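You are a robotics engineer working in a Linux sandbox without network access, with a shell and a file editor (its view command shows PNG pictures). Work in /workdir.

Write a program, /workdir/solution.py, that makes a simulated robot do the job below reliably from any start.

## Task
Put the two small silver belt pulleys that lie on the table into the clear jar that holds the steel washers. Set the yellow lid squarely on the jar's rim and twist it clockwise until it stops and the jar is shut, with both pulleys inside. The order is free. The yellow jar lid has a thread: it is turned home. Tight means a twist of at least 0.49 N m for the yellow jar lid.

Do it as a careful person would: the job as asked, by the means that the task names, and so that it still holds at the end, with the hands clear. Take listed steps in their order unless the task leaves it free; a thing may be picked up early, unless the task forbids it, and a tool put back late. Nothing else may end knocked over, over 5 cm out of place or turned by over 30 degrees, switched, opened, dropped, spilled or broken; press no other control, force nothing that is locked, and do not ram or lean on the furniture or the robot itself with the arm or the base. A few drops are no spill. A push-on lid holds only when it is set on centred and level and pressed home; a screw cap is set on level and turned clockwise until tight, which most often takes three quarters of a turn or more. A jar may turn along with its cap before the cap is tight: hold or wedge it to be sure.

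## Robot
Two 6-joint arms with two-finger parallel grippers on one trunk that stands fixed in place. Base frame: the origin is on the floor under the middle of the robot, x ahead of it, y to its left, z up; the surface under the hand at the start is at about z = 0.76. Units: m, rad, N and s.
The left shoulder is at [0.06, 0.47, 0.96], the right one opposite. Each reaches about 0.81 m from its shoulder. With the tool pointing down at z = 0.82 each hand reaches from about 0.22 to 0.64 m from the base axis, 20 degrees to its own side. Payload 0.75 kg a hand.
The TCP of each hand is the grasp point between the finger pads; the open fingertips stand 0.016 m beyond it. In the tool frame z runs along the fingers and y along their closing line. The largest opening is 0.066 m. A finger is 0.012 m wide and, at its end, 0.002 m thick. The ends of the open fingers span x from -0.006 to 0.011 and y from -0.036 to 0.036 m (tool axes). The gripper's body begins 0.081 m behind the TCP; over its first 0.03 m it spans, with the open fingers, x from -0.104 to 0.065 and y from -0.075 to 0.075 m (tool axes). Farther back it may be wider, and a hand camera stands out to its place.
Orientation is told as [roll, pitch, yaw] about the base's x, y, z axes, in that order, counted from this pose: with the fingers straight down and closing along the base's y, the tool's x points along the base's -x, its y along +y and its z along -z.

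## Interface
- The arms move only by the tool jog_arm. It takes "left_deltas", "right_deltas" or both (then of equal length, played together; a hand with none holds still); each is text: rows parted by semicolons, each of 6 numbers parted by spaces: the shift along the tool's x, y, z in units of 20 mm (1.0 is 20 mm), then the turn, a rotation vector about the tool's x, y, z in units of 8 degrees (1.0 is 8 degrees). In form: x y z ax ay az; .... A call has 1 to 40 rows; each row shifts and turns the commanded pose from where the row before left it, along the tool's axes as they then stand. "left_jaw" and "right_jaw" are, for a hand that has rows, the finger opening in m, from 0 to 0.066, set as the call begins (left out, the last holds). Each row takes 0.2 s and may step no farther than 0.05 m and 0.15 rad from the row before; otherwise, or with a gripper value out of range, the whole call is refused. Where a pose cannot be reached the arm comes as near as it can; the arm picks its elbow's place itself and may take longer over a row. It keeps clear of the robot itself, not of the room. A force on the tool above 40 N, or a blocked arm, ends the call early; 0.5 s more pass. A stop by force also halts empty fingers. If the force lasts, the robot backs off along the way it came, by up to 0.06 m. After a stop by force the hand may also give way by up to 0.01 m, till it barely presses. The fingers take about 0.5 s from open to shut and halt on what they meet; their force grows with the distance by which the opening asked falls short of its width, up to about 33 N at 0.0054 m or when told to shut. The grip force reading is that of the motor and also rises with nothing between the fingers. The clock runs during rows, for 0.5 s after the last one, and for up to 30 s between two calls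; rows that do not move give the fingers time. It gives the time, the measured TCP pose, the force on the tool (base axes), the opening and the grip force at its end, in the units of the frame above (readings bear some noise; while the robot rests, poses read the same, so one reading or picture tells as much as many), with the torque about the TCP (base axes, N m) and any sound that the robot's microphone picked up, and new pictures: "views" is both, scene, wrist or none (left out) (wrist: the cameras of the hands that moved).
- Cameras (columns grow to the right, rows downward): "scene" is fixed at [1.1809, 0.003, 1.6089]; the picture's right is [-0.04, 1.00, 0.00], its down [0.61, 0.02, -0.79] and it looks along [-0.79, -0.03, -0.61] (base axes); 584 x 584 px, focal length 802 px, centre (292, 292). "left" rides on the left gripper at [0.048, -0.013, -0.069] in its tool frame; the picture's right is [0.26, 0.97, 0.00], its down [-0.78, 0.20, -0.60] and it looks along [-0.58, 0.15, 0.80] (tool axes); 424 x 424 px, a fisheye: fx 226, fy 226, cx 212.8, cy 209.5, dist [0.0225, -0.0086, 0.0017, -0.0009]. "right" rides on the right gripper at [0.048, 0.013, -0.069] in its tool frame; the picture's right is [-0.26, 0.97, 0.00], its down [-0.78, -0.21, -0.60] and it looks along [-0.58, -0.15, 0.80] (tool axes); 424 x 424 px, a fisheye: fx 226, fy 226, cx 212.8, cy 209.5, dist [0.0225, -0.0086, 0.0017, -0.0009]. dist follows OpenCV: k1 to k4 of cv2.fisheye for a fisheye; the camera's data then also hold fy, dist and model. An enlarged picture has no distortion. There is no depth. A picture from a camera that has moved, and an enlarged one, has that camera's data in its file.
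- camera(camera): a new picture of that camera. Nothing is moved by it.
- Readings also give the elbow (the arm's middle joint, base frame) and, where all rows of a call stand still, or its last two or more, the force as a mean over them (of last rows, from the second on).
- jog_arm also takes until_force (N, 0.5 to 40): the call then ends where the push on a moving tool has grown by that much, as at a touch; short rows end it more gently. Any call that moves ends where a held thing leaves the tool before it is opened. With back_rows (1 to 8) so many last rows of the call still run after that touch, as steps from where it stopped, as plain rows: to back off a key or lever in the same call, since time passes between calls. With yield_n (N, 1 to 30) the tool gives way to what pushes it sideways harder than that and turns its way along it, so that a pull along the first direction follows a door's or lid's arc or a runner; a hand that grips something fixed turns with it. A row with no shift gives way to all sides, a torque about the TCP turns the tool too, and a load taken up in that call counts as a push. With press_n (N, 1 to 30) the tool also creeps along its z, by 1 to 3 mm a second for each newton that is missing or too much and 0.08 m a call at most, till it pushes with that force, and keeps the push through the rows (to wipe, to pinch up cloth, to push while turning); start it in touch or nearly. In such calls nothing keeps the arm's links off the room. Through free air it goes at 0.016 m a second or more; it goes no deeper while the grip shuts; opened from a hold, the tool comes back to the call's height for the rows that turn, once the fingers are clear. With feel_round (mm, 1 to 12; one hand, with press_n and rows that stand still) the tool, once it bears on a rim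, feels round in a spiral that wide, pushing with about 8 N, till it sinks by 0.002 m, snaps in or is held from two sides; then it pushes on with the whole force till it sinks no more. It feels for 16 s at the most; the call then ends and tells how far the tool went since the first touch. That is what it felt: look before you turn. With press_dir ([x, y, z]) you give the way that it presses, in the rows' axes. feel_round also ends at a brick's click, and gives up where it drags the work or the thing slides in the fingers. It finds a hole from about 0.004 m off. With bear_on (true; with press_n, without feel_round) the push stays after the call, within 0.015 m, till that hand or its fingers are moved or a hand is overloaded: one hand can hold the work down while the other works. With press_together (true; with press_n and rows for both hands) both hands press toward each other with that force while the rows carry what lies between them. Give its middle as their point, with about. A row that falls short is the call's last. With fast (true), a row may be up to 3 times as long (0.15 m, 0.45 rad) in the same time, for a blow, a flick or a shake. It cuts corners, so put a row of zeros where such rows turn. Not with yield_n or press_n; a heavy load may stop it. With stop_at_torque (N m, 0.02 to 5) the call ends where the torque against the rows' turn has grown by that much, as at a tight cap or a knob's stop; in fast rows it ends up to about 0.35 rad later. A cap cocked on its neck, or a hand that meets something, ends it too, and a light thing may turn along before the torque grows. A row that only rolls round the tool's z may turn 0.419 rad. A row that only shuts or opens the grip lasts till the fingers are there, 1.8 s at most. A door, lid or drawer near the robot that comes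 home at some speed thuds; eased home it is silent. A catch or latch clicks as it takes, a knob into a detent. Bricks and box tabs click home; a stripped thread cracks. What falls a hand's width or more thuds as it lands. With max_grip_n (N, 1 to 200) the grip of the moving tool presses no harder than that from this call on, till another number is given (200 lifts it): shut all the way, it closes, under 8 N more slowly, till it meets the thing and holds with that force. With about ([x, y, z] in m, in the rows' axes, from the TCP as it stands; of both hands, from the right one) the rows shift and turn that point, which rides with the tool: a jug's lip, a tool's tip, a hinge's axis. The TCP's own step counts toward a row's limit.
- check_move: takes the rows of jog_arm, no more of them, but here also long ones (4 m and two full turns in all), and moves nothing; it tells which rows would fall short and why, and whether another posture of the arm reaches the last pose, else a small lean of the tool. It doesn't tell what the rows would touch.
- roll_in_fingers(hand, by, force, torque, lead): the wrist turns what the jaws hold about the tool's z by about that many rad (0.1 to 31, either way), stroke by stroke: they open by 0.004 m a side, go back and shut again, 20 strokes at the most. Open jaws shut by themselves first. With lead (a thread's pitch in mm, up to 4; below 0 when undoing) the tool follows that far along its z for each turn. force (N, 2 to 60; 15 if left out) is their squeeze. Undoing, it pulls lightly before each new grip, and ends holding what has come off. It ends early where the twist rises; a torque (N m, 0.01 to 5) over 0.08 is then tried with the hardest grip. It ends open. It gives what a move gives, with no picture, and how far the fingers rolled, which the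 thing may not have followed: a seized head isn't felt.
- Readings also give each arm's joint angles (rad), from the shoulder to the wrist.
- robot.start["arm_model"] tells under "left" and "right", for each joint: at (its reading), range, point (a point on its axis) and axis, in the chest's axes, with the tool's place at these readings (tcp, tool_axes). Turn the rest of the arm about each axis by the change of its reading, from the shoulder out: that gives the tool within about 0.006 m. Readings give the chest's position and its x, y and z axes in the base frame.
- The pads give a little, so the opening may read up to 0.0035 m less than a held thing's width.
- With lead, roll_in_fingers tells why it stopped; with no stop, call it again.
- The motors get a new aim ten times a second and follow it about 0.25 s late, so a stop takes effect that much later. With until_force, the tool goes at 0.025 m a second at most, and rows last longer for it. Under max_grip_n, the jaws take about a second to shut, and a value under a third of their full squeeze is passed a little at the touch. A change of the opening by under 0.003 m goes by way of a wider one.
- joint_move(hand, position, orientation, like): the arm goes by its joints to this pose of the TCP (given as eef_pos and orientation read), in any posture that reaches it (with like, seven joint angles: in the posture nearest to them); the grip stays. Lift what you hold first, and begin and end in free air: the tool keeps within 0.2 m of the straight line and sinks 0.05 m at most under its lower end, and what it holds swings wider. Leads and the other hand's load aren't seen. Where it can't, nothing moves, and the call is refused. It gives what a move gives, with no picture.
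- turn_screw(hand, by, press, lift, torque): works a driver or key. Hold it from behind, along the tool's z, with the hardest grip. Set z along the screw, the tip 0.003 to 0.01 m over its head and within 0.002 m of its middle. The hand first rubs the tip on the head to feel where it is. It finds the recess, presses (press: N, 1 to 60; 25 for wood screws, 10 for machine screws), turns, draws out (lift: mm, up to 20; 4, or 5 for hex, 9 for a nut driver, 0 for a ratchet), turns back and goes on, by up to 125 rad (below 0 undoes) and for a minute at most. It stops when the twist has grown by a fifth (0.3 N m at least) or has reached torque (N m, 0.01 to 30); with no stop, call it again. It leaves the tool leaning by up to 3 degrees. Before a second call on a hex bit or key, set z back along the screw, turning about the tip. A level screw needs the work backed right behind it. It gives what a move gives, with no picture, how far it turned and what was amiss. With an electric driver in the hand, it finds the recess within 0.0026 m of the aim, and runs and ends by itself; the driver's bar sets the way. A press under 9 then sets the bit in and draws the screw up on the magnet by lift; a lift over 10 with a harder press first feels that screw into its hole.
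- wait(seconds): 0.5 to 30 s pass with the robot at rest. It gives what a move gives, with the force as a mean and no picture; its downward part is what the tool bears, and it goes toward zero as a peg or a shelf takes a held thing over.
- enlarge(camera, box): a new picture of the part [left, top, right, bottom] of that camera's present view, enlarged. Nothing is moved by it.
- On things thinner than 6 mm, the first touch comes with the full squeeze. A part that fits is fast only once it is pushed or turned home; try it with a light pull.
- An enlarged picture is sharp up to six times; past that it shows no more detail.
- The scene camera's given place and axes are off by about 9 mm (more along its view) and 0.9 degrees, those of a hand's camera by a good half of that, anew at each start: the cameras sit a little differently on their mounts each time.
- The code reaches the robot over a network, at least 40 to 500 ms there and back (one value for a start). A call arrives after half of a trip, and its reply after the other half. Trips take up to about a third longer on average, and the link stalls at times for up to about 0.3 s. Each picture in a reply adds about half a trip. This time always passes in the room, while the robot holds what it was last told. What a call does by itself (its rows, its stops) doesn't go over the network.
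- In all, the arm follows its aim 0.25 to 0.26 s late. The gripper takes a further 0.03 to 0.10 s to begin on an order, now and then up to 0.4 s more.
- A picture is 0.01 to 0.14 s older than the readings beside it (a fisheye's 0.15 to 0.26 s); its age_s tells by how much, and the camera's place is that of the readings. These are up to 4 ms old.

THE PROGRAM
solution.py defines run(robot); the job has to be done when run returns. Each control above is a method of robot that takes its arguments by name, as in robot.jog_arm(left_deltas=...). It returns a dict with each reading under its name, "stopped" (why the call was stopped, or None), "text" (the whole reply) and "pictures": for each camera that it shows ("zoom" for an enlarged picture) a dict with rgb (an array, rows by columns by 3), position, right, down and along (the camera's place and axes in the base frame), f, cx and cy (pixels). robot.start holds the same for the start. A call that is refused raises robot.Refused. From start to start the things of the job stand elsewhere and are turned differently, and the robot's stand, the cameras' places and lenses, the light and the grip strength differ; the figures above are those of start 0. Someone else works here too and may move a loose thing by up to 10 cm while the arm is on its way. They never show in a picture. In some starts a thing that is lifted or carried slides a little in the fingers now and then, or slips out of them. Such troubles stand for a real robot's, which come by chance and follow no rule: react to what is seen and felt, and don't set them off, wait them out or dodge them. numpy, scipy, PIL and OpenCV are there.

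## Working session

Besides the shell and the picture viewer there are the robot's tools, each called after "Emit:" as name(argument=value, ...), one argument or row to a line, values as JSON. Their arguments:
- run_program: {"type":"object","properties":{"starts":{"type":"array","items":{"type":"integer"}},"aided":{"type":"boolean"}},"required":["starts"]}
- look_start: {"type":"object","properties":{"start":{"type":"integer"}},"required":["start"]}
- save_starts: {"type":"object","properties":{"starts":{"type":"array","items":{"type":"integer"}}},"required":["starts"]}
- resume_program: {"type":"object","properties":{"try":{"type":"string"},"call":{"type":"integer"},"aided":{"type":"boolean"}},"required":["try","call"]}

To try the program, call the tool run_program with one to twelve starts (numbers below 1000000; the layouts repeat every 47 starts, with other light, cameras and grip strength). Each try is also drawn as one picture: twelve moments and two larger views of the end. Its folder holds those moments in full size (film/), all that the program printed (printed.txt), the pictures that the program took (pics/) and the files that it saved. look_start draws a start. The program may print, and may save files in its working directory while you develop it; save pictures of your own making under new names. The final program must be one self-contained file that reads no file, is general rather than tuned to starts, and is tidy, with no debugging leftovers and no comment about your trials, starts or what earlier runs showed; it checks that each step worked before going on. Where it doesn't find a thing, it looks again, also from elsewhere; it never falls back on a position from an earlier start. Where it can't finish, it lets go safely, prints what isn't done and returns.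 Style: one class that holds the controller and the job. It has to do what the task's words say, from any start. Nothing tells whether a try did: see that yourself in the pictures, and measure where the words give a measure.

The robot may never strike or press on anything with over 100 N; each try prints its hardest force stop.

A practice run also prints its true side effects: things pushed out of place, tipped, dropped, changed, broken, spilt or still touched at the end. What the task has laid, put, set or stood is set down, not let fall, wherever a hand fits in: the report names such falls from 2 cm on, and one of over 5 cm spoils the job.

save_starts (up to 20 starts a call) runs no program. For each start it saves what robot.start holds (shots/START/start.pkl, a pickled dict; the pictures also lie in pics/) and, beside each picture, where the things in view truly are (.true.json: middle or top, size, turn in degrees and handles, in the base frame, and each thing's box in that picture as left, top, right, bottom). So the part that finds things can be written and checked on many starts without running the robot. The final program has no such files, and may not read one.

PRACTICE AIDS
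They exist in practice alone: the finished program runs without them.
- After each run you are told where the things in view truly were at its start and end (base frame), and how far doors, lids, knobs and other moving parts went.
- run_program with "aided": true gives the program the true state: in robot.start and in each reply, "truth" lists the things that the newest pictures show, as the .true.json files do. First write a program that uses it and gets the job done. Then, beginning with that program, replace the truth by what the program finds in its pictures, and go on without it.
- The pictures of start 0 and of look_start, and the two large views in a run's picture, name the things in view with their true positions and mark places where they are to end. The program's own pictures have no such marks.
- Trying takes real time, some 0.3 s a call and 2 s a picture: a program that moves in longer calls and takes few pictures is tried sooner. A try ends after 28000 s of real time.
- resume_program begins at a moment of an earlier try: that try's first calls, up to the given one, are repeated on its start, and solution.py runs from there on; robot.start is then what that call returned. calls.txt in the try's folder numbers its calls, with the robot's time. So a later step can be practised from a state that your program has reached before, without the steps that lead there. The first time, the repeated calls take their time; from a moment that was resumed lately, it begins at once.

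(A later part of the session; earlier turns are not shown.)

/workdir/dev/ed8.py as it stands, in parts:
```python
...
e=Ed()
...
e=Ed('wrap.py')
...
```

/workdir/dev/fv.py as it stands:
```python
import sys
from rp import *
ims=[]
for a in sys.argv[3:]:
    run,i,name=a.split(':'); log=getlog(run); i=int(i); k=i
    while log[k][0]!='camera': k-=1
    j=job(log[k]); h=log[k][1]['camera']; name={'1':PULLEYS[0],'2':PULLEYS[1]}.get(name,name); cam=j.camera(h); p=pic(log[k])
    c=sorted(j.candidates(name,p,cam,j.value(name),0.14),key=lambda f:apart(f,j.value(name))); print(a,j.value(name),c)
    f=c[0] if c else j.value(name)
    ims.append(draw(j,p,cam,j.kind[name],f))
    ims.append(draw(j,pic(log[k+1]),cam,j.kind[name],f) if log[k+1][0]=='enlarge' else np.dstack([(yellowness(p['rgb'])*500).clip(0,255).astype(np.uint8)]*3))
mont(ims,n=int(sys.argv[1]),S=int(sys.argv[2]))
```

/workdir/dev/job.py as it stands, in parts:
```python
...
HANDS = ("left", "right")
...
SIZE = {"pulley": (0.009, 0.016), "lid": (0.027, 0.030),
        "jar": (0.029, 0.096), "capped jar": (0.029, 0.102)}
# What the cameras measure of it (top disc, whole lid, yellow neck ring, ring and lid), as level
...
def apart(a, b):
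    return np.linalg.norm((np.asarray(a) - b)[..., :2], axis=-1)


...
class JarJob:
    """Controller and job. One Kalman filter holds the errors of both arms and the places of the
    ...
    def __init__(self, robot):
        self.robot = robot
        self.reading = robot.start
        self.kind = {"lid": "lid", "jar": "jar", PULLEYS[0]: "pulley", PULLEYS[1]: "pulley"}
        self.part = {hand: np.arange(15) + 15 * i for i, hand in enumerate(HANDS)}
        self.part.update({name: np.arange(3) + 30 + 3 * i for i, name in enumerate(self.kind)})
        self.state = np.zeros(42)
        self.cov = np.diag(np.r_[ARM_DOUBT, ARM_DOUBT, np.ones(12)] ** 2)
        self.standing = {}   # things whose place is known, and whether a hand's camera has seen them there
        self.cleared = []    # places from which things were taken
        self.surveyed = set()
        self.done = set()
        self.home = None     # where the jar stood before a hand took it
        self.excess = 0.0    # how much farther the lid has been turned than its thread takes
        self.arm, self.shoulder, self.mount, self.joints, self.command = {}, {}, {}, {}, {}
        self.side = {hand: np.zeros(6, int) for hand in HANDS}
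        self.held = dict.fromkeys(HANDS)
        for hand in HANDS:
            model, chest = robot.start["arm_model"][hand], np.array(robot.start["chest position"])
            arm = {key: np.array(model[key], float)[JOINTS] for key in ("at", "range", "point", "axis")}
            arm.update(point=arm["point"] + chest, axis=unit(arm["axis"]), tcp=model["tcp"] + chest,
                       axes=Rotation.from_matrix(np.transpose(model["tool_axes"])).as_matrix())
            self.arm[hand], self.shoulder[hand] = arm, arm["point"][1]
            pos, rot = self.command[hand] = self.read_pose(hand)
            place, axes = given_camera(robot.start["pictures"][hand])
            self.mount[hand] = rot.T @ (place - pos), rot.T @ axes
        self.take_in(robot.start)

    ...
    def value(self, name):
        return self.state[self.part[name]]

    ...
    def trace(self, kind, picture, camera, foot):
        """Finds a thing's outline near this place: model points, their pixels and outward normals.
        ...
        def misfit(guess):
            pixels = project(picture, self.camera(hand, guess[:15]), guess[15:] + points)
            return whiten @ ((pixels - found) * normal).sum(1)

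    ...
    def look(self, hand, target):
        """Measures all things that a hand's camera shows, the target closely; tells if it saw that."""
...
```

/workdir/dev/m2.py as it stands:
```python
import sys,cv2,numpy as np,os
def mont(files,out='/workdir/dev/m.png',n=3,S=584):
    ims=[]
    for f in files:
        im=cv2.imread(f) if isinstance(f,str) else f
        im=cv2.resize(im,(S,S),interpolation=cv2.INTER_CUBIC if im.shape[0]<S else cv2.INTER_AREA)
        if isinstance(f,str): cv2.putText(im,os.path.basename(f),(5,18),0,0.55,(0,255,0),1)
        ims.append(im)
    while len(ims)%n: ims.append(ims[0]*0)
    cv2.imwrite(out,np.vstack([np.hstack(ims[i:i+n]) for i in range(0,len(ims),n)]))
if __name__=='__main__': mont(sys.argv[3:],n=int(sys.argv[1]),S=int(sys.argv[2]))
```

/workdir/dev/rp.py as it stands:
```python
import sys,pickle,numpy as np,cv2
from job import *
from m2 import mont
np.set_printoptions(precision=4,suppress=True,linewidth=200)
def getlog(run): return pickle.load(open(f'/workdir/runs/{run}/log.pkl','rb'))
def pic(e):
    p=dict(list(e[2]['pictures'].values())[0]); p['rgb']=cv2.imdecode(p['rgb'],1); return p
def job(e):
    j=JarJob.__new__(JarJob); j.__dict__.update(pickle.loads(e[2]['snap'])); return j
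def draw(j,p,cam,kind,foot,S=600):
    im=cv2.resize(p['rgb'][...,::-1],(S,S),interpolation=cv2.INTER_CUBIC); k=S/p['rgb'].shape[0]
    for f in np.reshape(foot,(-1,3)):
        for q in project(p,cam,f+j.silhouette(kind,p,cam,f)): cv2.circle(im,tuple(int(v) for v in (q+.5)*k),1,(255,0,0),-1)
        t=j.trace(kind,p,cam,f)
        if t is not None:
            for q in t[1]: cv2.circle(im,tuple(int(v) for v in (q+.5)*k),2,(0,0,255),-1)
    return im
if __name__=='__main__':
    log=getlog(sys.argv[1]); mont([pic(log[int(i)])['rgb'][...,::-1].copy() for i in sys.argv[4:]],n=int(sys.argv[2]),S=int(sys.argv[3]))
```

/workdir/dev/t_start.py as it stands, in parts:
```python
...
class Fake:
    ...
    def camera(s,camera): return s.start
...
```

Emit:
run_program(
  starts=[8,12,24,27,35,46,3,6,13,19],
  aided=true,
)

```text
start 8: the program ran to its end; ended at 422 s after 301 calls; force stops 0; side effects: none; picture: runs/023_start8/film.png
truly, at the start (base frame, m): belt pulley middle [0.471, 0.725, 0.768], turned 25.0 degrees; washer jar middle [0.657, 0.515, 0.808], turned -49.0 degrees; belt pulley middle [0.397, 0.692, 0.768], turned -86.0 degrees
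truly, at the end (base frame, m): belt pulley middle [0.654, 0.509, 0.784], turned 41.0 degrees; washer jar middle [0.649, 0.52, 0.808], turned -57.0 degrees; belt pulley middle [0.649, 0.532, 0.784], turned 171.0 degrees; yellow jar lid middle [0.649, 0.52, 0.845], turned 60.0 degrees; steel washer middle [0.65, 0.52, 0.774], turned 0.0 degrees; steel washer middle [0.651, 0.521, 0.771], turned -19.0 degrees; steel washer middle [0.651, 0.521, 0.768], turned -39.0 degrees; steel washer middle [0.65, 0.521, 0.765], turned -59.0 degrees
truly, parts that move: cardboard box lid turns from 0 (shut) to 150 (open) degrees: -0 at the start, -0 to -0 on the way, -0 at the end; control box power switch turns from -9 (shut) to 9 (open) degrees: 9 at the start, 9 to 9 on the way, 9 at the end
Trouble: lost sight of the second pulley
Done: both pulleys are in the jar and its lid is tight.

start 12: the program ran to its end; ended at 414 s after 367 calls; force stops 0; side effects: none; picture: runs/023_start12/film.png
truly, at the start (base frame, m): belt pulley middle [0.541, 0.188, 0.768], turned 104.0 degrees; washer jar middle [0.475, -0.084, 0.808], turned 110.0 degrees; belt pulley middle [0.358, 0.172, 0.768], turned -15.0 degrees; yellow jar lid middle [0.46, -0.17, 0.775], turned -90.0 degrees; steel washer middle [0.475, -0.083, 0.774], turned 170.0 degrees; steel washer middle [0.475, -0.083, 0.768], turned 130.0 degrees; yellow sticky flag middle [0.635, 0.148, 0.777], turned 85.0 degrees; eraser middle [0.6, -0.32, 0.766], turned -110.0 degrees; yellow sticky flag middle [0.699, 0.131, 0.779], turned 178.0 degrees
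truly, at the end (base frame, m): belt pulley middle [0.452, -0.087, 0.784], turned 88.0 degrees; washer jar middle [0.467, -0.085, 0.808], turned 101.0 degrees; belt pulley middle [0.472, -0.085, 0.783], turned -74.0 degrees; marker pen middle [0.61, -0.45, 0.769], turned -78.0 degrees; eraser middle [0.6, -0.32, 0.766], turned -110.0 degrees; sponge middle [0.62, -0.62, 0.776]
truly, parts that move: cardboard box lid turns from 0 (shut) to 150 (open) degrees: -0 at the start, -0 to -0 on the way, -0 at the end
Done: both pulleys are in the jar and its lid is tight.

start 24: the program ran to its end; ended at 325 s after 300 calls; force stops 0; side effects: none; picture: runs/023_start24/film.png
truly, at the start (base frame, m): belt pulley middle [0.368, 0.451, 0.768], turned 89.0 degrees; washer jar middle [0.296, 0.191, 0.808], turned 85.0 degrees; belt pulley middle [0.413, 0.426, 0.768], turned 136.0 degrees; flux remover bottle trigger middle [0.59, -0.509, 0.94], turned to -0.0 degrees (shut 0.0, open 20.0); flux remover bottle middle [0.58, -0.48, 0.872], turned 110.0 degrees; sponge middle [0.57, -0.32, 0.776]; circuit board middle [0.69, -0.4, 0.767], turned -94.0 degrees; yellow sticky flag middle [0.585, 0.448, 0.777], turned 85.0 degrees; circuit board middle [0.69, -0.29, 0.767], turned -84.0 degrees; marker pen middle [0.56, -0.15, 0.769], turned -78.0 degrees
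truly, at the end (base frame, m): belt pulley middle [0.299, 0.201, 0.784], turned 13.0 degrees; washer jar middle [0.299, 0.197, 0.808], turned 78.0 degrees; belt pulley middle [0.313, 0.191, 0.784], turned 64.0 degrees; flux remover bottle trigger middle [0.59, -0.509, 0.94], turned to -0.0 degrees (shut 0.0, open 20.0); flux remover bottle middle [0.58, -0.48, 0.872], turned 110.0 degrees; yellow jar lid middle [0.299, 0.197, 0.845], turned 4.0 degrees; yellow sticky flag middle [0.585, 0.448, 0.777], turned 85.0 degrees; steel washer middle [0.301, 0.197, 0.774], turned 139.0 degrees; steel washer middle [0.301, 0.197, 0.768], turned 99.0 degrees; sponge middle [0.57, -0.32, 0.776]; yellow sticky flag middle [0.649, 0.431, 0.779], turned 178.0 degrees
truly, parts that move: flux remover bottle trigger turns from 0 (shut) to 20 (open) degrees: -0 at the start, -0 to -0 on the way, -0 at the end; cardboard box lid turns from 0 (shut) to 150 (open) degrees: -0 at the start, -0 to -0 on the way, -0 at the end; control box power switch turns from -9 (shut) to 9 (open) degrees: 9 at the start, 9 to 9 on the way, 9 at the end
Trouble: the first pulley has moved
Trouble: lost sight of the second pulley
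Trouble: lost sight of the second pulley
Trouble: stopped in row 5 (left hand): the held thing left the tool; the commanded pose is now the measured one
Done: both pulleys are in the jar and its lid is tight.

start 27: the program ran to its end; ended at 421 s after 380 calls; force stops 0; side effects: none; picture: runs/023_start27/film.png
truly, at the start (base frame, m): belt pulley middle [0.472, 0.195, 0.768], turned 28.0 degrees; washer jar middle [0.52, -0.037, 0.808], turned 113.0 degrees; belt pulley middle [0.468, 0.113, 0.768], turned 65.0 degrees; yellow jar lid middle [0.51, -0.17, 0.775], turned -90.0 degrees; steel washer middle [0.52, -0.036, 0.774], turned 173.0 degrees; steel washer middle [0.52, -0.037, 0.771], turned 153.0 degrees; steel washer middle [0.52, -0.036, 0.768], turned 133.0 degrees; steel washer middle [0.52, -0.037, 0.765], turned 113.0 degrees
truly, at the end (base frame, m): belt pulley middle [0.492, -0.038, 0.784], turned -82.0 degrees; washer jar middle [0.505, -0.03, 0.808], turned 107.0 degrees; belt pulley middle [0.51, -0.03, 0.783], turned 87.0 degrees
truly, parts that move: cardboard box lid turns from 0 (shut) to 150 (open) degrees: -0 at the start, -0 to -0 on the way, -0 at the end
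Trouble: lost sight of the first pulley
Done: both pulleys are in the jar and its lid is tight.

start 35: the program ran to its end; ended at 247 s after 222 calls; force stops 0; side effects: none; picture: runs/023_start35/film.png
truly, at the start (base frame, m): belt pulley middle [0.536, -0.7, 0.768], turned 85.0 degrees; washer jar middle [0.473, -0.75, 0.808], turned -44.0 degrees; belt pulley middle [0.501, -0.506, 0.768], turned 163.0 degrees
truly, at the end (base frame, m): belt pulley middle [0.471, -0.75, 0.784], turned -176.0 degrees; washer jar middle [0.472, -0.752, 0.808], turned -43.0 degrees; belt pulley middle [0.471, -0.751, 0.8], turned 112.0 degrees; yellow jar lid middle [0.472, -0.752, 0.845], turned -37.0 degrees; steel washer middle [0.474, -0.752, 0.774], turned 17.0 degrees; steel washer middle [0.473, -0.752, 0.771], turned -3.0 degrees; steel washer middle [0.474, -0.752, 0.768], turned -23.0 degrees; steel washer middle [0.473, -0.752, 0.765], turned -43.0 degrees
truly, parts that move: cardboard box lid turns from 0 (shut) to 150 (open) degrees: -0 at the start, -0 to -0 on the way, -0 at the end; control box power switch turns from -9 (shut) to 9 (open) degrees: 9 at the start, 9 to 9 on the way, 9 at the end
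Done: both pulleys are in the jar and its lid is tight.

start 46: the program ran to its end; ended at 346 s after 338 calls; force stops 0; side effects: none; picture: runs/023_start46/film.png
truly, at the start (base frame, m): belt pulley middle [0.426, 0.159, 0.768], turned -79.0 degrees; washer jar middle [0.483, -0.008, 0.808], turned -42.0 degrees; belt pulley middle [0.408, 0.205, 0.768], turned -72.0 degrees; steel washer middle [0.484, -0.009, 0.774], turned 18.0 degrees; steel washer middle [0.483, -0.008, 0.771], turned -2.0 degrees; steel washer middle [0.484, -0.009, 0.768], turned -22.0 degrees; steel washer middle [0.483, -0.008, 0.765], turned -42.0 degrees; yellow jar lid middle [0.56, -0.12, 0.775], turned -90.0 degrees
truly, at the end (base frame, m): belt pulley middle [0.479, -0.007, 0.784], turned -118.0 degrees; washer jar middle [0.482, -0.008, 0.808], turned -33.0 degrees; belt pulley middle [0.495, -0.016, 0.784], turned -132.0 degrees
Done: both pulleys are in the jar and its lid is tight.

start 3: the program ran to its end; ended at 262 s after 233 calls; force stops 0; side effects: none; picture: runs/023_start3/film.png
truly, at the start (base frame, m): belt pulley middle [0.431, 0.699, 0.768], turned -162.0 degrees; washer jar middle [0.502, 0.44, 0.808], turned 19.0 degrees; belt pulley middle [0.537, 0.624, 0.768], turned -55.0 degrees; steel washer middle [0.503, 0.44, 0.774], turned 79.0 degrees; yellow jar lid middle [0.622, 0.523, 0.775], turned -45.0 degrees
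truly, at the end (base frame, m): washer jar middle [0.501, 0.438, 0.808], turned 13.0 degrees; yellow jar lid middle [0.501, 0.438, 0.845], turned 53.0 degrees
truly, parts that move: cardboard box lid turns from 0 (shut) to 150 (open) degrees: -0 at the start, -0 to -0 on the way, -0 at the end; control box power switch turns from -9 (shut) to 9 (open) degrees: 9 at the start, 9 to 9 on the way, 9 at the end
Trouble: lost sight of the second pulley
Done: both pulleys are in the jar and its lid is tight.

start 6: the program ran to its end; ended at 315 s after 295 calls; force stops 0; side effects: none; picture: runs/023_start6/film.png
truly, at the start (base frame, m): belt pulley middle [0.501, 0.19, 0.768], turned 95.0 degrees; washer jar middle [0.34, 0.004, 0.808], turned -134.0 degrees; belt pulley middle [0.433, 0.04, 0.768], turned -84.0 degrees; steel washer middle [0.339, 0.003, 0.774], turned -74.0 degrees; steel washer middle [0.34, 0.004, 0.771], turned -94.0 degrees; yellow jar lid middle [0.46, -0.17, 0.775], turned -90.0 degrees; steel washer middle [0.34, 0.004, 0.765], turned -134.0 degrees; yellow sticky flag middle [0.635, 0.148, 0.777], turned 85.0 degrees; yellow sticky flag middle [0.699, 0.131, 0.779], turned 178.0 degrees; white block middle [0.735, 0.356, 0.883]; eraser middle [0.6, -0.32, 0.766], turned -110.0 degrees; yellow sticky flag middle [0.674, -0.118, 0.76], turned 138.0 degrees; cardboard box lid middle [0.761, 0.355, 0.874], turned to -0.0 degrees (shut 0.0, open 150.0)
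truly, at the end (base frame, m): belt pulley middle [0.34, 0.005, 0.784], turned 68.0 degrees; washer jar middle [0.34, 0.004, 0.808], turned -135.0 degrees; belt pulley middle [0.337, 0.006, 0.8], turned -37.0 degrees; marker pen middle [0.61, -0.45, 0.769], turned -78.0 degrees; eraser middle [0.6, -0.32, 0.766], turned -110.0 degrees; sponge middle [0.62, -0.62, 0.776]; yellow jar lid middle [0.466, -0.164, 0.775], turned -97.0 degrees
truly, parts that move: cardboard box lid turns from 0 (shut) to 150 (open) degrees: -0 at the start, -0 to -0 on the way, -0 at the end; control box power switch turns from -9 (shut) to 9 (open) degrees: 9 at the start, 9 to 9 on the way, 9 at the end
Trouble: the lid sits askew in the fingers
Trouble: the lid sits askew in the fingers
Trouble: the lid sits askew in the fingers
Trouble: the lid sits askew in the fingers
Trouble: the lid sits askew in the fingers
Not done: the lid isn't on the jar; the lid isn't screwed down; the lid isn't tight; the jar isn't seen standing in its place

start 13: the program ran to its end; ended at 413 s after 388 calls; force stops 0; side effects: none; picture: runs/023_start13/film.png
truly, at the start (base frame, m): belt pulley middle [0.42, 0.168, 0.768], turned -145.0 degrees; washer jar middle [0.395, 0.04, 0.808], turned 78.0 degrees; belt pulley middle [0.307, 0.133, 0.768], turned 17.0 degrees; steel washer middle [0.395, 0.041, 0.774], turned 138.0 degrees; steel washer middle [0.395, 0.04, 0.771], turned 118.0 degrees; steel washer middle [0.395, 0.041, 0.768], turned 98.0 degrees; yellow jar lid middle [0.46, -0.12, 0.775], turned -90.0 degrees; steel washer middle [0.395, 0.04, 0.765], turned 78.0 degrees; yellow sticky flag middle [0.635, 0.198, 0.777], turned 85.0 degrees
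truly, at the end (base frame, m): belt pulley middle [0.391, 0.037, 0.784], turned -147.0 degrees; washer jar middle [0.383, 0.051, 0.808], turned 76.0 degrees; belt pulley middle [0.384, 0.053, 0.783], turned 28.0 degrees; marker pen middle [0.61, -0.4, 0.769], turned -78.0 degrees; sponge middle [0.62, -0.57, 0.776]
truly, parts that move: cardboard box lid turns from 0 (shut) to 150 (open) degrees: -0 at the start, -0 to -0 on the way, -0 at the end
Trouble: lost sight of the jar
Trouble: lost sight of the jar
Trouble: lost sight of the jar
Done: both pulleys are in the jar and its lid is tight.

start 19: the program ran to its end; ended at 246 s after 232 calls; force stops 0; side effects: none; picture: runs/023_start19/film.png
truly, at the start (base frame, m): belt pulley middle [0.533, 0.656, 0.768], turned -83.0 degrees; washer jar middle [0.542, 0.453, 0.808], turned -115.0 degrees; belt pulley middle [0.375, 0.72, 0.768], turned -92.0 degrees
truly, at the end (base frame, m): washer jar middle [0.545, 0.453, 0.808], turned -121.0 degrees; yellow jar lid middle [0.545, 0.453, 0.845], turned 55.0 degrees; steel washer middle [0.545, 0.452, 0.768], turned -100.0 degrees
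truly, parts that move: cardboard box lid turns from 0 (shut) to 150 (open) degrees: -0 at the start, -0 to -0 on the way, -0 at the end
Done: both pulleys are in the jar and its lid is tight.
```

```bash
cd /workdir/runs; for s in 8 19; do echo == $s; grep -n "TRUTH\|> " 023_start$s/trace.txt | sed -n '/> cap/,$p' | cut -c1-230 | grep -v "lower\|locate\|survey\|plan_grip" | sed 's/pulley \[[^|]*|//g' ; sed -n '/> wring/,/TRUTH/p' 023_start$s/trace.txt | cut -c1-170; done
```

```text
== 8
164:108 150.5 > cap
167:108 150.5 > free_spot jar
169:108 150.5 > shift jar [0.5801 0.5597 0.7606]
170:108 150.5 > fetch left jar [0.5801 0.5597 0.7606]
178:111 152.2 > take left jar
194:      TRUTH   jar [0.657, 0.516, 0.808] y-48 t1 | lid [0.693, 0.453, 0.775] y-45 t0 |
195:125 170.0 > set_down left [0.5801 0.5597 0.7606] 0.018
204:131 179.3 > let_go left 0.066
206:      TRUTH   jar [0.575, 0.565, 0.808] y-48 t0 | lid [0.693, 0.453, 0.775] y-45 t0 |
214:137 186.0 > fetch left lid [0.5782 0.5607 0.8324]
222:140 189.8 > take left lid
237:      TRUTH   jar [0.575, 0.565, 0.808] y-48 t0 | lid [0.694, 0.453, 0.775] y-45 t1 |
241:158 215.1 > check_hold left
271:182 244.8 > let_go left 0.066
273:      TRUTH   jar [0.578, 0.566, 0.808] y-48 t0 | lid [0.578, 0.566, 0.847] y-32 t0 |
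275:185 249.7 > thread
281:188 252.1 > take left jar
296:      TRUTH jar [0.577, 0.566, 0.808] y-48 t0 | lid [0.577, 0.566, 0.847] y-32 t0 |
313:      TRUTH jar [0.577, 0.568, 0.808] y-86 t0 | lid [0.578, 0.568, 0.845] y48 t0 |
314:219 299.8 > tighten
315:219 299.8 > offer left
318:      TRUTH  jar [0.433, 0.128, 0.858] y-98 t1 | lid [0.433, 0.127, 0.895] y35 t1 |
319:222 307.5 > hold_jar right
326:      TRUTH   jar [0.434, 0.126, 0.857] y-98 t1 | lid [0.434, 0.126, 0.894] y35 t1 |
327:233 323.8 > wring left right
346:      TRUTH   jar [0.434, 0.125, 0.856] y-112 t1 | lid [0.434, 0.125, 0.892] y5 t1 |
349:256 357.8 > check_hold left
352:257 357.8 > set_down left [0.5797 0.5607 0.7601] 0.05
361:263 370.1 > let_go left 0.066
363:      TRUTH   jar [0.576, 0.567, 0.808] y-49 t0 | lid [0.576, 0.567, 0.845] y68 t0 |
365:266 374.9 > put_back
371:269 379.0 > shift jar [0.6601 0.51   0.7606]
372:269 379.0 > fetch left jar [0.6601 0.51   0.7606]
379:272 382.0 > take left jar
394:      TRUTH  jar [0.576, 0.567, 0.808] y-49 t0 | lid [0.576, 0.567, 0.845] y67 t0 |
395:286 400.1 > set_down left [0.6601 0.51   0.7606] 0.018
404:292 409.9 > let_go left 0.066
406:      TRUTH  jar [0.649, 0.52, 0.808] y-57 t0 | lid [0.649, 0.52, 0.845] y60 t0 |
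410:298 416.2 > recover
411:      TRUTH   jar [0.649, 0.52, 0.808] y-57 t0 | lid [0.649, 0.52, 0.845] y60 t0 |
233 323.8 > wring left right
234 325.8    nd l  lag -13.4 [0.4317 0.1197 0.898 ] z[-0.   0.5] F[-2.0, 1.9, 0.7] T[0.27, -0.06, 0.23] o0.0511 -0.27
235 327.0    nd l  lag -13.5 [0.4316 0.1199 0.8979] z[-0.1  0.6] F[-13.8, 14.0, -4.6] T[-0.33, -0.41, 0.36] o0.0511 -0.39
236 328.3    nd l  lag -13.5 [0.4317 0.1199 0.8979] z[-0.   0.5] F[1.5, -1.5, 1.6] T[0.22, 0.34, 0.51] o0.0511 -0.37
237 329.4    nd l  lag -13.8 [0.4318 0.1198 0.8976] z[-0.   0.5] F[7.6, -6.1, 3.4] T[0.21, 0.35, 0.59] o0.0511 -0.43
238 330.7    nd l  lag -14.0 [0.4314 0.1203 0.8974] z[-0.2  0.6] F[-10.3, 10.1, -2.9] T[-0.2, -0.25, 0.53] o0.0511 -0.5
239 331.9    nd l  lag -14.1 [0.4315 0.1203 0.8973] z[-0.2  0.6] F[-3.2, 3.1, -0.2] T[0.18, 0.31, 0.72] o0.0511 -0.55
240 333.1    nd l  lag -14.1 [0.4316 0.1202 0.8973] z[-0.2  0.6] F[-3.9, 3.5, -1.4] T[0.23, 0.18, 0.7] o0.0511 -0.57
241 334.2    nd l  lag -14.0 [0.4313 0.1196 0.8974] z[-0.2  0.5] F[-3.7, 3.7, -1.8] T[0.24, 0.13, 0.54] o0.0511 -0.52
242 335.4    nd l  lag -14.0 [0.4309 0.1191 0.8974] z[-0.2  0.4] F[-2.7, 1.4, -1.4] T[0.23, 0.1, 0.61] o0.0511 -0.53
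243 336.6    nd l  lag -13.6 [0.431  0.1187 0.8978] z[-0.4  0.5] F[-15.9, 14.6, -6.2] T[-0.42, -0.3, 0.62] o0.0511 -0.55
244 337.8    nd l  lag -13.5 [0.4313 0.1186 0.8979] z[-0.3  0.5] F[-1.9, 0.6, 1.1] T[0.28, 0.22, 0.76] o0.0511 -0.52
245 338.9    nd l  lag -13.7 [0.4316 0.1184 0.8977] z[-0.3  0.4] F[7.2, -8.7, 2.0] T[0.29, 0.22, 0.75] o0.0511 -0.54
246 340.1    nd l  lag -13.8 [0.4317 0.1186 0.8976] z[-0.3  0.4] F[-8.6, 6.9, -3.4] T[-0.47, -0.31, 0.77] o0.0511 -0.6
247 341.4    nd l  lag -13.9 [0.4316 0.1187 0.8975] z[-0.2  0.5] F[5.3, -5.9, 2.6] T[0.12, 0.12, 0.77] o0.0511 -0.57
248 342.6    nd l  lag -14.5 [0.4314 0.1187 0.8969] z[-0.2  0.5] F[-4.2, 3.2, -3.2] T[-0.44, -0.23, 0.71] o0.0511 -0.65
249 343.8    nd l  lag -14.6 [0.4314 0.1187 0.8968] z[-0.3  0.5] F[-2.7, 1.4, -2.1] T[-0.44, -0.23, 0.82] o0.0511 -0.67
250 344.9    nd l  lag -14.8 [0.4315 0.1186 0.8966] z[-0.2  0.3] F[6.4, -7.0, 1.4] T[0.32, 0.16, 0.85] o0.0511 -0.68
251 346.1    nd l  lag -14.9 [0.4315 0.1186 0.8965] z[-0.2  0.3] F[-5.0, 3.5, -2.5] T[-0.27, -0.31, 0.0] o0.0513 -0.16
      TRUTH pulley [0.428, 0.115, 0.832] y-9 t91 | pulley [0.443, 0.131, 0.832] y116 t90 | jar [0.434, 0.125, 0.856] y-112 t1 | lid [0.434, 0.125, 0.892] y5 t1 |
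== 19
159:109 106.8 > cap
164:109 106.8 > fetch left lid [0.5419 0.4552 0.8321]
172:112 108.7 > take left lid
187:      TRUTH   jar [0.541, 0.454, 0.808] y-117 t0 | lid [0.623, 0.524, 0.775] y-45 t0 |
191:130 129.1 > check_hold left
217:150 146.3 > let_go left 0.066
219:      TRUTH   jar [0.544, 0.453, 0.808] y-118 t0 | lid [0.544, 0.453, 0.847] y-44 t0 |
221:153 150.4 > thread
227:156 155.3 > take left jar
242:      TRUTH jar [0.544, 0.453, 0.808] y-118 t0 | lid [0.544, 0.453, 0.847] y-44 t0 |
259:      TRUTH jar [0.542, 0.455, 0.808] y-156 t1 | lid [0.543, 0.455, 0.845] y35 t1 |
260:187 191.0 > tighten
261:187 191.0 > offer left
264:      TRUTH jar [0.433, 0.12, 0.856] y-156 t1 | lid [0.433, 0.119, 0.893] y35 t1 |
265:190 196.7 > hold_jar right
273:      TRUTH   jar [0.434, 0.119, 0.856] y-156 t1 | lid [0.434, 0.118, 0.893] y35 t1 |
274:202 208.5 > wring left right
285:      TRUTH   jar [0.434, 0.119, 0.856] y-157 t1 | lid [0.434, 0.118, 0.893] y19 t1 |
288:217 226.5 > check_hold left
291:218 226.5 > set_down left [0.5423 0.4542 0.7607] 0.05
300:224 235.3 > let_go left 0.066
302:      TRUTH   jar [0.545, 0.453, 0.808] y-121 t0 | lid [0.545, 0.453, 0.845] y55 t0 |
304:227 239.9 > put_back
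310:230 243.7 > recover
311:      TRUTH   jar [0.545, 0.453, 0.808] y-121 t0 | lid [0.545, 0.453, 0.845] y55 t0 |
202 208.5 > wring left right
203 209.6    nd l  lag -11.8 [0.4319 0.1194 0.9009] z[0.1 0.3] F[-3.5, 4.3, -0.2] T[-0.15, 0.07, 0.3] o0.0511 -0.27
204 210.4    nd l  lag -11.6 [0.4319 0.1192 0.9011] z[0.1 0.3] F[-3.9, 1.9, -0.2] T[-0.05, -0.06, 0.4] o0.0511 -0.38
205 211.3    nd l  lag -11.7 [0.432  0.1192 0.901 ] z[0.1 0.4] F[-6.8, 7.6, -1.4] T[-0.17, -0.16, 0.5] o0.0511 -0.44
206 212.1    nd l  lag -11.7 [0.4321 0.1193 0.901 ] z[0.1 0.3] F[-7.8, 6.7, -4.3] T[-0.24, -0.2, 0.55] o0.0511 -0.5
207 212.9    nd l  lag -11.6 [0.4321 0.1194 0.9011] z[0.1 0.3] F[-9.1, 7.4, -3.2] T[-0.28, -0.36, 0.6] o0.0511 -0.57
208 213.8    nd l  lag -11.6 [0.4322 0.1194 0.9011] z[0.1 0.2] F[-9.4, 7.9, -4.0] T[-0.25, -0.35, 0.63] o0.0511 -0.57
209 214.6    nd l  lag -11.6 [0.4322 0.1194 0.9011] z[0.1 0.3] F[-9.6, 7.1, -3.9] T[-0.19, -0.41, 0.76] o0.0511 -0.64
210 215.4    nd l  lag -11.6 [0.4322 0.1193 0.9011] z[0.1 0.3] F[-6.8, 6.3, -1.9] T[0.07, -0.16, 0.76] o0.0511 -0.7
211 216.3    nd l  lag -11.6 [0.4322 0.1192 0.9011] z[-0.   0.3] F[-7.8, 5.7, -2.4] T[0.05, -0.24, 0.8] o0.0511 -0.72
212 217.1    nd l  lag -11.6 [0.4322 0.1193 0.9011] z[-0.   0.3] F[-8.5, 9.1, -3.5] T[-0.32, -0.3, 0.06] o0.0511 -0.13
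      TRUTH pulley [0.434, 0.119, 0.848] y-152 t1 | pulley [0.435, 0.118, 0.832] y-172 t1 | jar [0.434, 0.119, 0.856] y-157 t1 | lid [0.434, 0.118, 0.893] y19 t1 |
```

```bash
cd /workdir/runs; for s in 6 13 24 3 27 8; do echo == $s; grep -B3 "!!" 023_start$s/trace.txt | grep -v "^--" | awk '!(/!!/ && p){print} {p=/!!/}' | cut -c1-150; done
```

```text
== 6
126 129.4 > check_hold right
127 129.4    see r lid fish  False [0.3513 0.0382 0.8788] rel [0. 0. 0.]
      = check_hold False
127 129.4 !! cap RuntimeError('the lid sits askew in the fingers')
165 171.6 > check_hold right
166 171.6    see r lid fish  False [0.3483 0.0378 0.877 ] rel [0. 0. 0.]
      = check_hold False
166 171.6 !! cap RuntimeError('the lid sits askew in the fingers')
205 214.7 > check_hold right
206 214.7    see r lid fish  False [0.346  0.0368 0.877 ] rel [0. 0. 0.]
      = check_hold False
206 214.7 !! cap RuntimeError('the lid sits askew in the fingers')
243 255.9 > check_hold right
244 255.9    see r lid fish  False [0.3472 0.0378 0.876 ] rel [0. 0. 0.]
      = check_hold False
244 255.9 !! cap RuntimeError('the lid sits askew in the fingers')
282 298.1 > check_hold right
283 298.1    see r lid fish  False [0.347  0.0361 0.8764] rel [0. 0. 0.]
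      = check_hold False
283 298.1 !! cap RuntimeError('the lid sits askew in the fingers')
== 13
150 141.5    mv r err [ 0.1 -0.8 -4. ] [0.3877 0.0619 0.901 ] z[12.7 20.7] F[-11.2, -20.5, -0.6] T[0.11, -0.08, 0.01] o0.0517
152 141.5    see r jar zoom  False [0.3821 0.0558 0.7602] rel [0. 0. 0.]
152 141.5    see r jar zoom MOVED False [0.3821 0.0558 0.7602] rel [0. 0. 0.]
152 141.5 !! cap RuntimeError('lost sight of the jar')
193 194.6    mv r err [-3.  -0.8 -1.6] [0.3852 0.0628 0.9034] z[12.3 20.3] F[-11.4, -20.1, -1.3] T[0.17, -0.01, 0.02] o0.0517
195 194.6    see r jar zoom  False [0.3818 0.0551 0.7601] rel [0. 0. 0.]
195 194.6    see r jar zoom MOVED False [0.3818 0.0551 0.7601] rel [0. 0. 0.]
195 194.6 !! cap RuntimeError('lost sight of the jar')
237 248.3    mv r err [-0.8 -0.6 -2.6] [0.3874 0.0621 0.9024] z[12.2 20.6] F[-9.4, -17.3, -0.3] T[-0.24, 0.23, 0.0] o0.0517
239 248.3    see r jar zoom  False [0.3828 0.0559 0.76  ] rel [0. 0. 0.]
239 248.3    see r jar zoom MOVED False [0.3828 0.0559 0.76  ] rel [0. 0. 0.]
239 248.3 !! cap RuntimeError('lost sight of the jar')
== 24
 31  33.0    see l first pulley zoom  False [0.3282 0.5078 0.7599] rel [0. 0. 0.]
 31  33.0    see l first pulley zoom MOVED True [0.3281 0.509  0.7598] rel [-36.6  60.2  -0.7]
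 31  33.0    see l second pulley fish  True [0.4093 0.4234 0.76  ] rel [-0.6  0.1 -0. ]
 31  33.0 !! take RuntimeError('the first pulley has moved')
 73  81.1    see l second pulley zoom MOVED False [0.4087 0.4235 0.76  ] rel [0. 0. 0.]
 74  81.1    see l second pulley zoom  False [0.4917 0.4265 0.76  ] rel [0. 0. 0.]
 74  81.1    see l second pulley zoom MOVED False [0.4917 0.4265 0.76  ] rel [0. 0. 0.]
 74  81.1 !! fetch RuntimeError('lost sight of the second pulley')
 92  96.2    see l second pulley zoom MOVED False [0.4903 0.4282 0.76  ] rel [0. 0. 0.]
 93  96.2    see l second pulley zoom  False [0.5263 0.5622 0.76  ] rel [0. 0. 0.]
 93  96.2    see l second pulley zoom MOVED False [0.5263 0.5622 0.76  ] rel [0. 0. 0.]
 93  96.2 !! fetch RuntimeError('lost sight of the second pulley')
223 234.4 > offer left
   ## 224 ['stopped in row 5 (left hand): the held thing left the tool; the commanded pose is now the measured one']
224 237.0    mv l err [-1.4 -0.3 -3.6] [0.2905 0.1905 0.9014] z[1.2 0.8] F[-1.5, 1.1, -0.6] T[-0.09, -0.09, 0.01] o0.0000
224 237.0 !! offer RuntimeError('stopped in row 5 (left hand): the held thing left the tool; the commanded pose is now the measured one')
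== 3
 64  66.5    see l second pulley zoom MOVED False [0.5641 0.7428 0.7601] rel [0. 0. 0.]
 65  66.5    see l second pulley zoom  False [0.4851 0.8328 0.7601] rel [0. 0. 0.]
 65  66.5    see l second pulley zoom MOVED False [0.4851 0.8328 0.7601] rel [0. 0. 0.]
 65  66.5 !! take RuntimeError('lost sight of the second pulley')
== 27
 40  45.4    see l first pulley zoom  False [0.4415 0.1964 0.7599] rel [0. 0. 0.]
 40  45.4    see l first pulley zoom MOVED False [0.4415 0.1964 0.7599] rel [0. 0. 0.]
 40  45.4    see l second pulley fish  True [0.4782 0.1933 0.76  ] rel [-0.5  0.1 -0.1]
 40  45.4 !! take RuntimeError('lost sight of the first pulley')
== 8
 66  90.4    see l second pulley zoom MOVED False [0.4408 0.5647 0.7599] rel [0. 0. 0.]
 67  90.4    see l second pulley zoom  False [0.5438 0.5997 0.7599] rel [0. 0. 0.]
 67  90.4    see l second pulley zoom MOVED False [0.5438 0.5997 0.7599] rel [0. 0. 0.]
 67  90.4 !! take RuntimeError('lost sight of the second pulley')
```

```bash
cd /workdir/dev; python3 - <<'E'
from rp import *
for s in [8,12,24,27,35,46,3,13,19]:
    log=getlog(f'023_start{s}')
    w=[(i,e[2]) for i,e in enumerate(log) if e[0]=='jog_arm' and 0.04<e[2]['left_opening']<0.06 and 0.04<e[2]['right_opening']<0.06]
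    r=w[-2][1]; print(s,len(w),r['left_gripper_force'],r['right_gripper_force'],r['left_opening'],r['right_opening'],r['left_wrist_torque'][2],r['right_wrist_torque'][2])
log=getlog('023_start6'); j=job(log[127]); p=pic(log[127])
a=draw(j,p,j.camera('right'),'lid',j.value('lid'))
cv2.imwrite('a.png',a)
E
python3 fv.py 4 400 023_start13:152:jar 023_start24:73:2 023_start24:92:2 023_start27:40:1
```

```text
8 19 25.4 23.7 0.0511 0.0554 0.85 -0.68
12 15 24.1 25.8 0.0539 0.052 -0.6 0.83
24 14 28.5 26.3 0.0512 0.0535 0.83 -0.71
27 13 23.2 22.7 0.0512 0.0539 0.82 -0.73
35 11 32.6 32.5 0.055 0.0511 -0.69 0.78
46 12 27.2 25.9 0.0512 0.0541 0.85 -0.72
3 14 22.9 20.8 0.0513 0.0535 0.8 -0.69
13 13 24.2 23.0 0.0512 0.0536 0.86 -0.67
19 11 32.8 32.9 0.0511 0.0541 0.8 -0.72
023_start13:152:jar [0.3831 0.0558 0.7602] [array([0.3821, 0.0558, 0.7602])]
023_start24:73:2 [0.4097 0.4235 0.76  ] [array([0.4087, 0.4235, 0.76  ]), array([0.4917, 0.4265, 0.76  ])]
023_start24:92:2 [0.4083 0.4232 0.76  ] [array([0.4073, 0.4232, 0.76  ]), array([0.4903, 0.4282, 0.76  ]), array([0.5263, 0.5622, 0.76  ])]
023_start27:40:1 [0.4745 0.1114 0.7599] [array([0.4285, 0.1124, 0.7599]), array([0.4415, 0.1964, 0.7599])]
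```

View /workdir/dev/m.png

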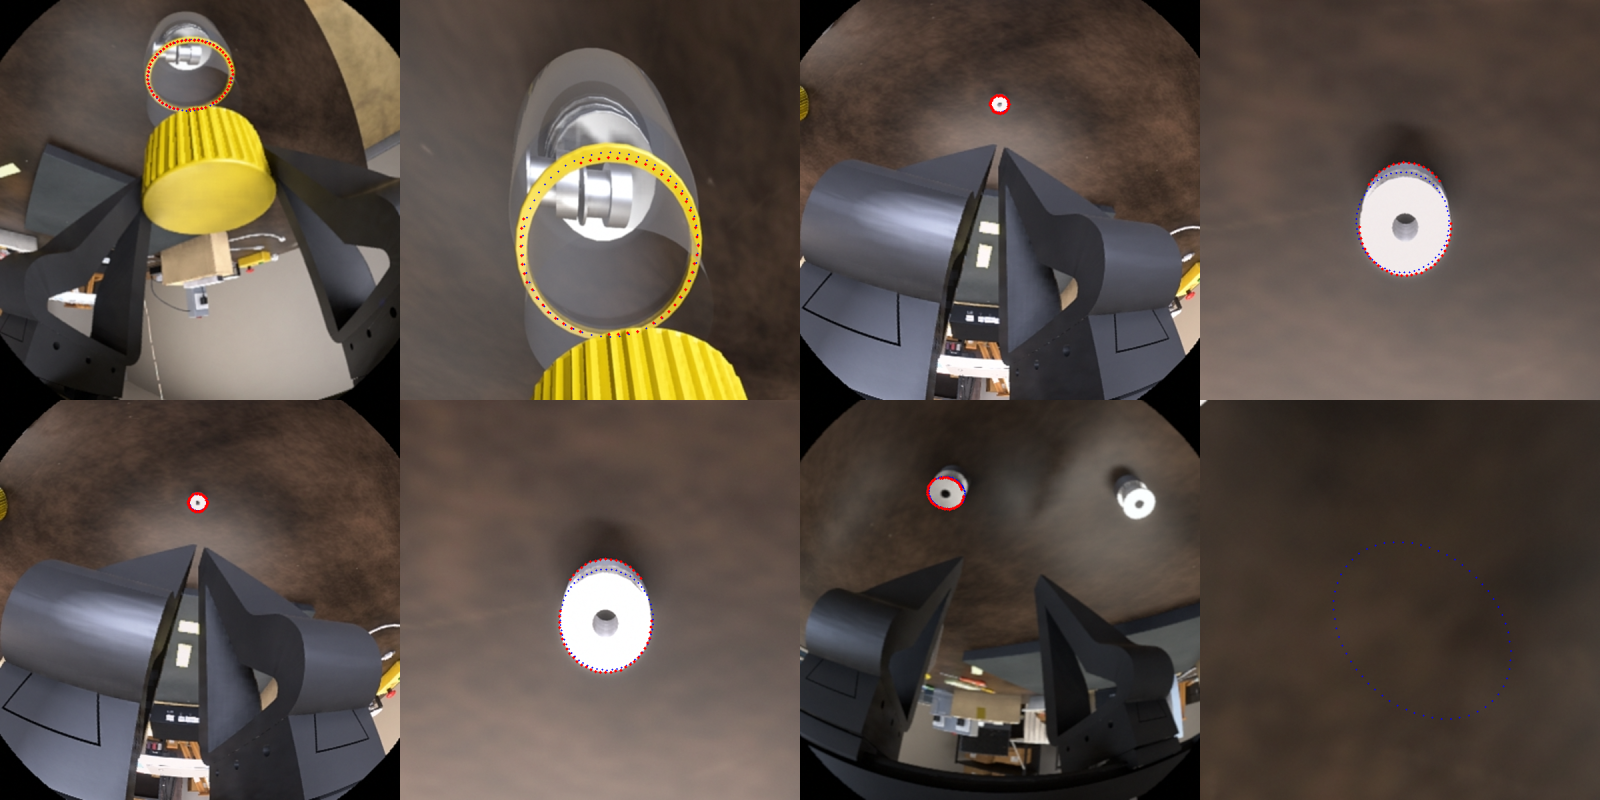

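View /workdir/dev/a.png

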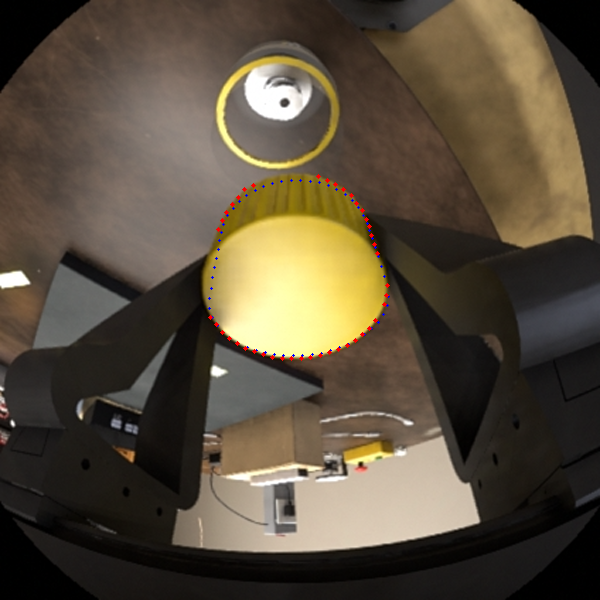

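```bash
cd /workdir/dev; cat > t_chi.py <<'E'
import sys,glob,os
from rp import *
import job as J
class Rb:
    def __init__(s,log,i): s.log,s.i=log,i; s.k=i
    def camera(s,camera): return {'pictures':{camera:pic(s.log[s.i])}}
    def enlarge(s,camera,box):
        k=s.i+1; c=[]
        while k<len(s.log) and s.log[k][0]=='enlarge': c.append(k); k+=1
        d=[np.abs(np.subtract(s.log[k][1]['box'],box)).max() for k in c]
        if c and min(d)<0.15*(box[2]-box[0]): return {'pictures':{'zoom':pic(s.log[c[np.argmin(d)]])}}
        return {'pictures':{'zoom':dict(pic(s.log[s.i]),fake=1)}}
def cases(runs):
    for run in runs:
        log=getlog(run); tr=open(f'/workdir/runs/{run}/trace.txt').read().split('\n')
        holds=[int(l.split()[0])+1 for l in tr if '> check_hold' in l]
        for i,e in enumerate(log):
            if e[0]=='camera' and e[1]['camera']!='scene':
                j=job(e); j.robot=Rb(log,i); j.held=dict.fromkeys(HANDS)
                if i in holds: yield run,i,j,e[1]['camera'],'hold'
                elif getattr(j,'target',None): yield run,i,j,e[1]['camera'],j.target
if __name__=='__main__':
    runs=[os.path.basename(d) for a in sys.argv[1:] for d in sorted(glob.glob('/workdir/runs/'+a+'*'))]
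    rec=[]; cur={}
    def absorb(s,index,misfit):
        prior,cov=s.state[index],s.cov[np.ix_(index,index)]; guess=prior
        for _ in range(3):
            miss=misfit(guess); slope=np.array([misfit(guess+n)-miss for n in 1e-5*np.eye(len(index))]).T/1e-5
            su=slope@(guess-prior)-miss; w=np.linalg.inv(slope@cov@slope.T+np.eye(len(miss))); guess=prior+cov@slope.T@w@su
        cur['chi']=su@w@su; return A(s,index,misfit)
    A=JarJob.absorb; JarJob.absorb=absorb; M=JarJob.measure
    def measure(s,hand,name,p,foot,moved=False):
        cur['chi']=-1; d=apart(foot,s.value(name)); ok=M(s,hand,name,p,foot,moved)
        rec.append((cur['run'],cur['i'],cur['t'],s.kind[name],name==cur['t'] or cur['t']=='hold',moved,d,cur['chi'],ok)); return ok
    JarJob.measure=measure
    for run,i,j,h,t in cases(runs):
        cur.update(run=run,i=i,t=t)
        if t=='hold':
            n='jar' if 'lid' in j.done else 'lid'; j.measure(h,n,j.robot.camera(h)['pictures'][h],j.value(n))
        else: j.look(h,t)
    pickle.dump(rec,open('chi.pkl','wb'))
    for k in ('pulley','lid','jar','capped jar'):
        for hold in (0,1):
            for tg in (True,False):
                c=np.array([r[7] for r in rec if r[3]==k and r[4]==tg and not r[5] and r[6]<0.012 and (r[2]=='hold')==hold])
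                if len(c): print(k,'hold'*hold,'target' if tg else 'other',len(c),'untraced',(c<0).sum(),np.percentile(c[c>=0],[25,50,75,90,97,100]).round(0))
    for r in rec:
        if r[4] and r[6]<0.012 and (r[7]>28 or r[7]<0): print(r[0],r[1],r[2],r[3],'moved'*r[5],'%.0f'%r[7])
E
time python3 t_chi.py 023
```

```text
pulley  target 68 untraced 0 [  7.   8.  11.  93. 316. 361.]
pulley  other 62 untraced 21 [  6.   8.  10.  12.  21. 151.]
lid  target 51 untraced 0 [ 2.  5.  8. 15. 21. 30.]
lid  other 68 untraced 0 [ 2.  4.  5.  7. 11. 29.]
lid hold target 14 untraced 0 [ 4. 12. 47. 48. 49. 49.]
jar  target 108 untraced 0 [12. 16. 23. 34. 42. 62.]
jar  other 57 untraced 20 [ 3.  4.  8. 13. 19. 22.]
capped jar  target 64 untraced 0 [ 2.  3.  6.  9. 13. 14.]
capped jar hold target 9 untraced 1 [ 4.  6.  7.  9. 11. 12.]
023_start12 31 first pulley pulley  304
023_start12 31 first pulley pulley moved 294
023_start12 166 jar jar  42
023_start13 151 jar jar  62
023_start13 151 jar jar moved 60
023_start13 194 jar jar  47
023_start13 194 jar jar moved 46
023_start13 238 jar jar  58
023_start13 238 jar jar moved 57
023_start13 281 jar jar  40
023_start19 20 jar jar  34
023_start19 23 first pulley pulley  292
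023_start19 23 first pulley pulley moved 292
023_start19 30 first pulley pulley  316
023_start19 30 first pulley pulley moved 316
023_start19 115 lid lid  30
023_start24 17 jar jar  35
023_start24 20 jar jar  32
023_start24 56 jar jar  33
023_start24 60 jar jar  36
023_start24 72 second pulley pulley  319
023_start24 72 second pulley pulley moved 308
023_start24 79 second pulley pulley  277
023_start24 79 second pulley pulley moved 277
023_start24 90 second pulley pulley  361
023_start24 90 second pulley pulley moved 342
023_start24 98 second pulley pulley  275
023_start24 98 second pulley pulley moved 275
023_start24 132 jar jar  29
023_start27 107 jar jar  30
023_start27 219 jar jar  41
023_start27 242 jar jar  42
023_start3 218 hold capped jar  -1
023_start46 45 jar jar  29
023_start46 203 jar jar  31
023_start6 127 hold lid  49
023_start6 166 hold lid  48
023_start6 206 hold lid  46
023_start6 244 hold lid  49
023_start6 283 hold lid  48
023_start8 49 jar jar  42
023_start8 110 jar jar  28
023_start8 157 jar jar  38
real	0m25.301s
user	0m25.442s
sys	0m0.347s
```

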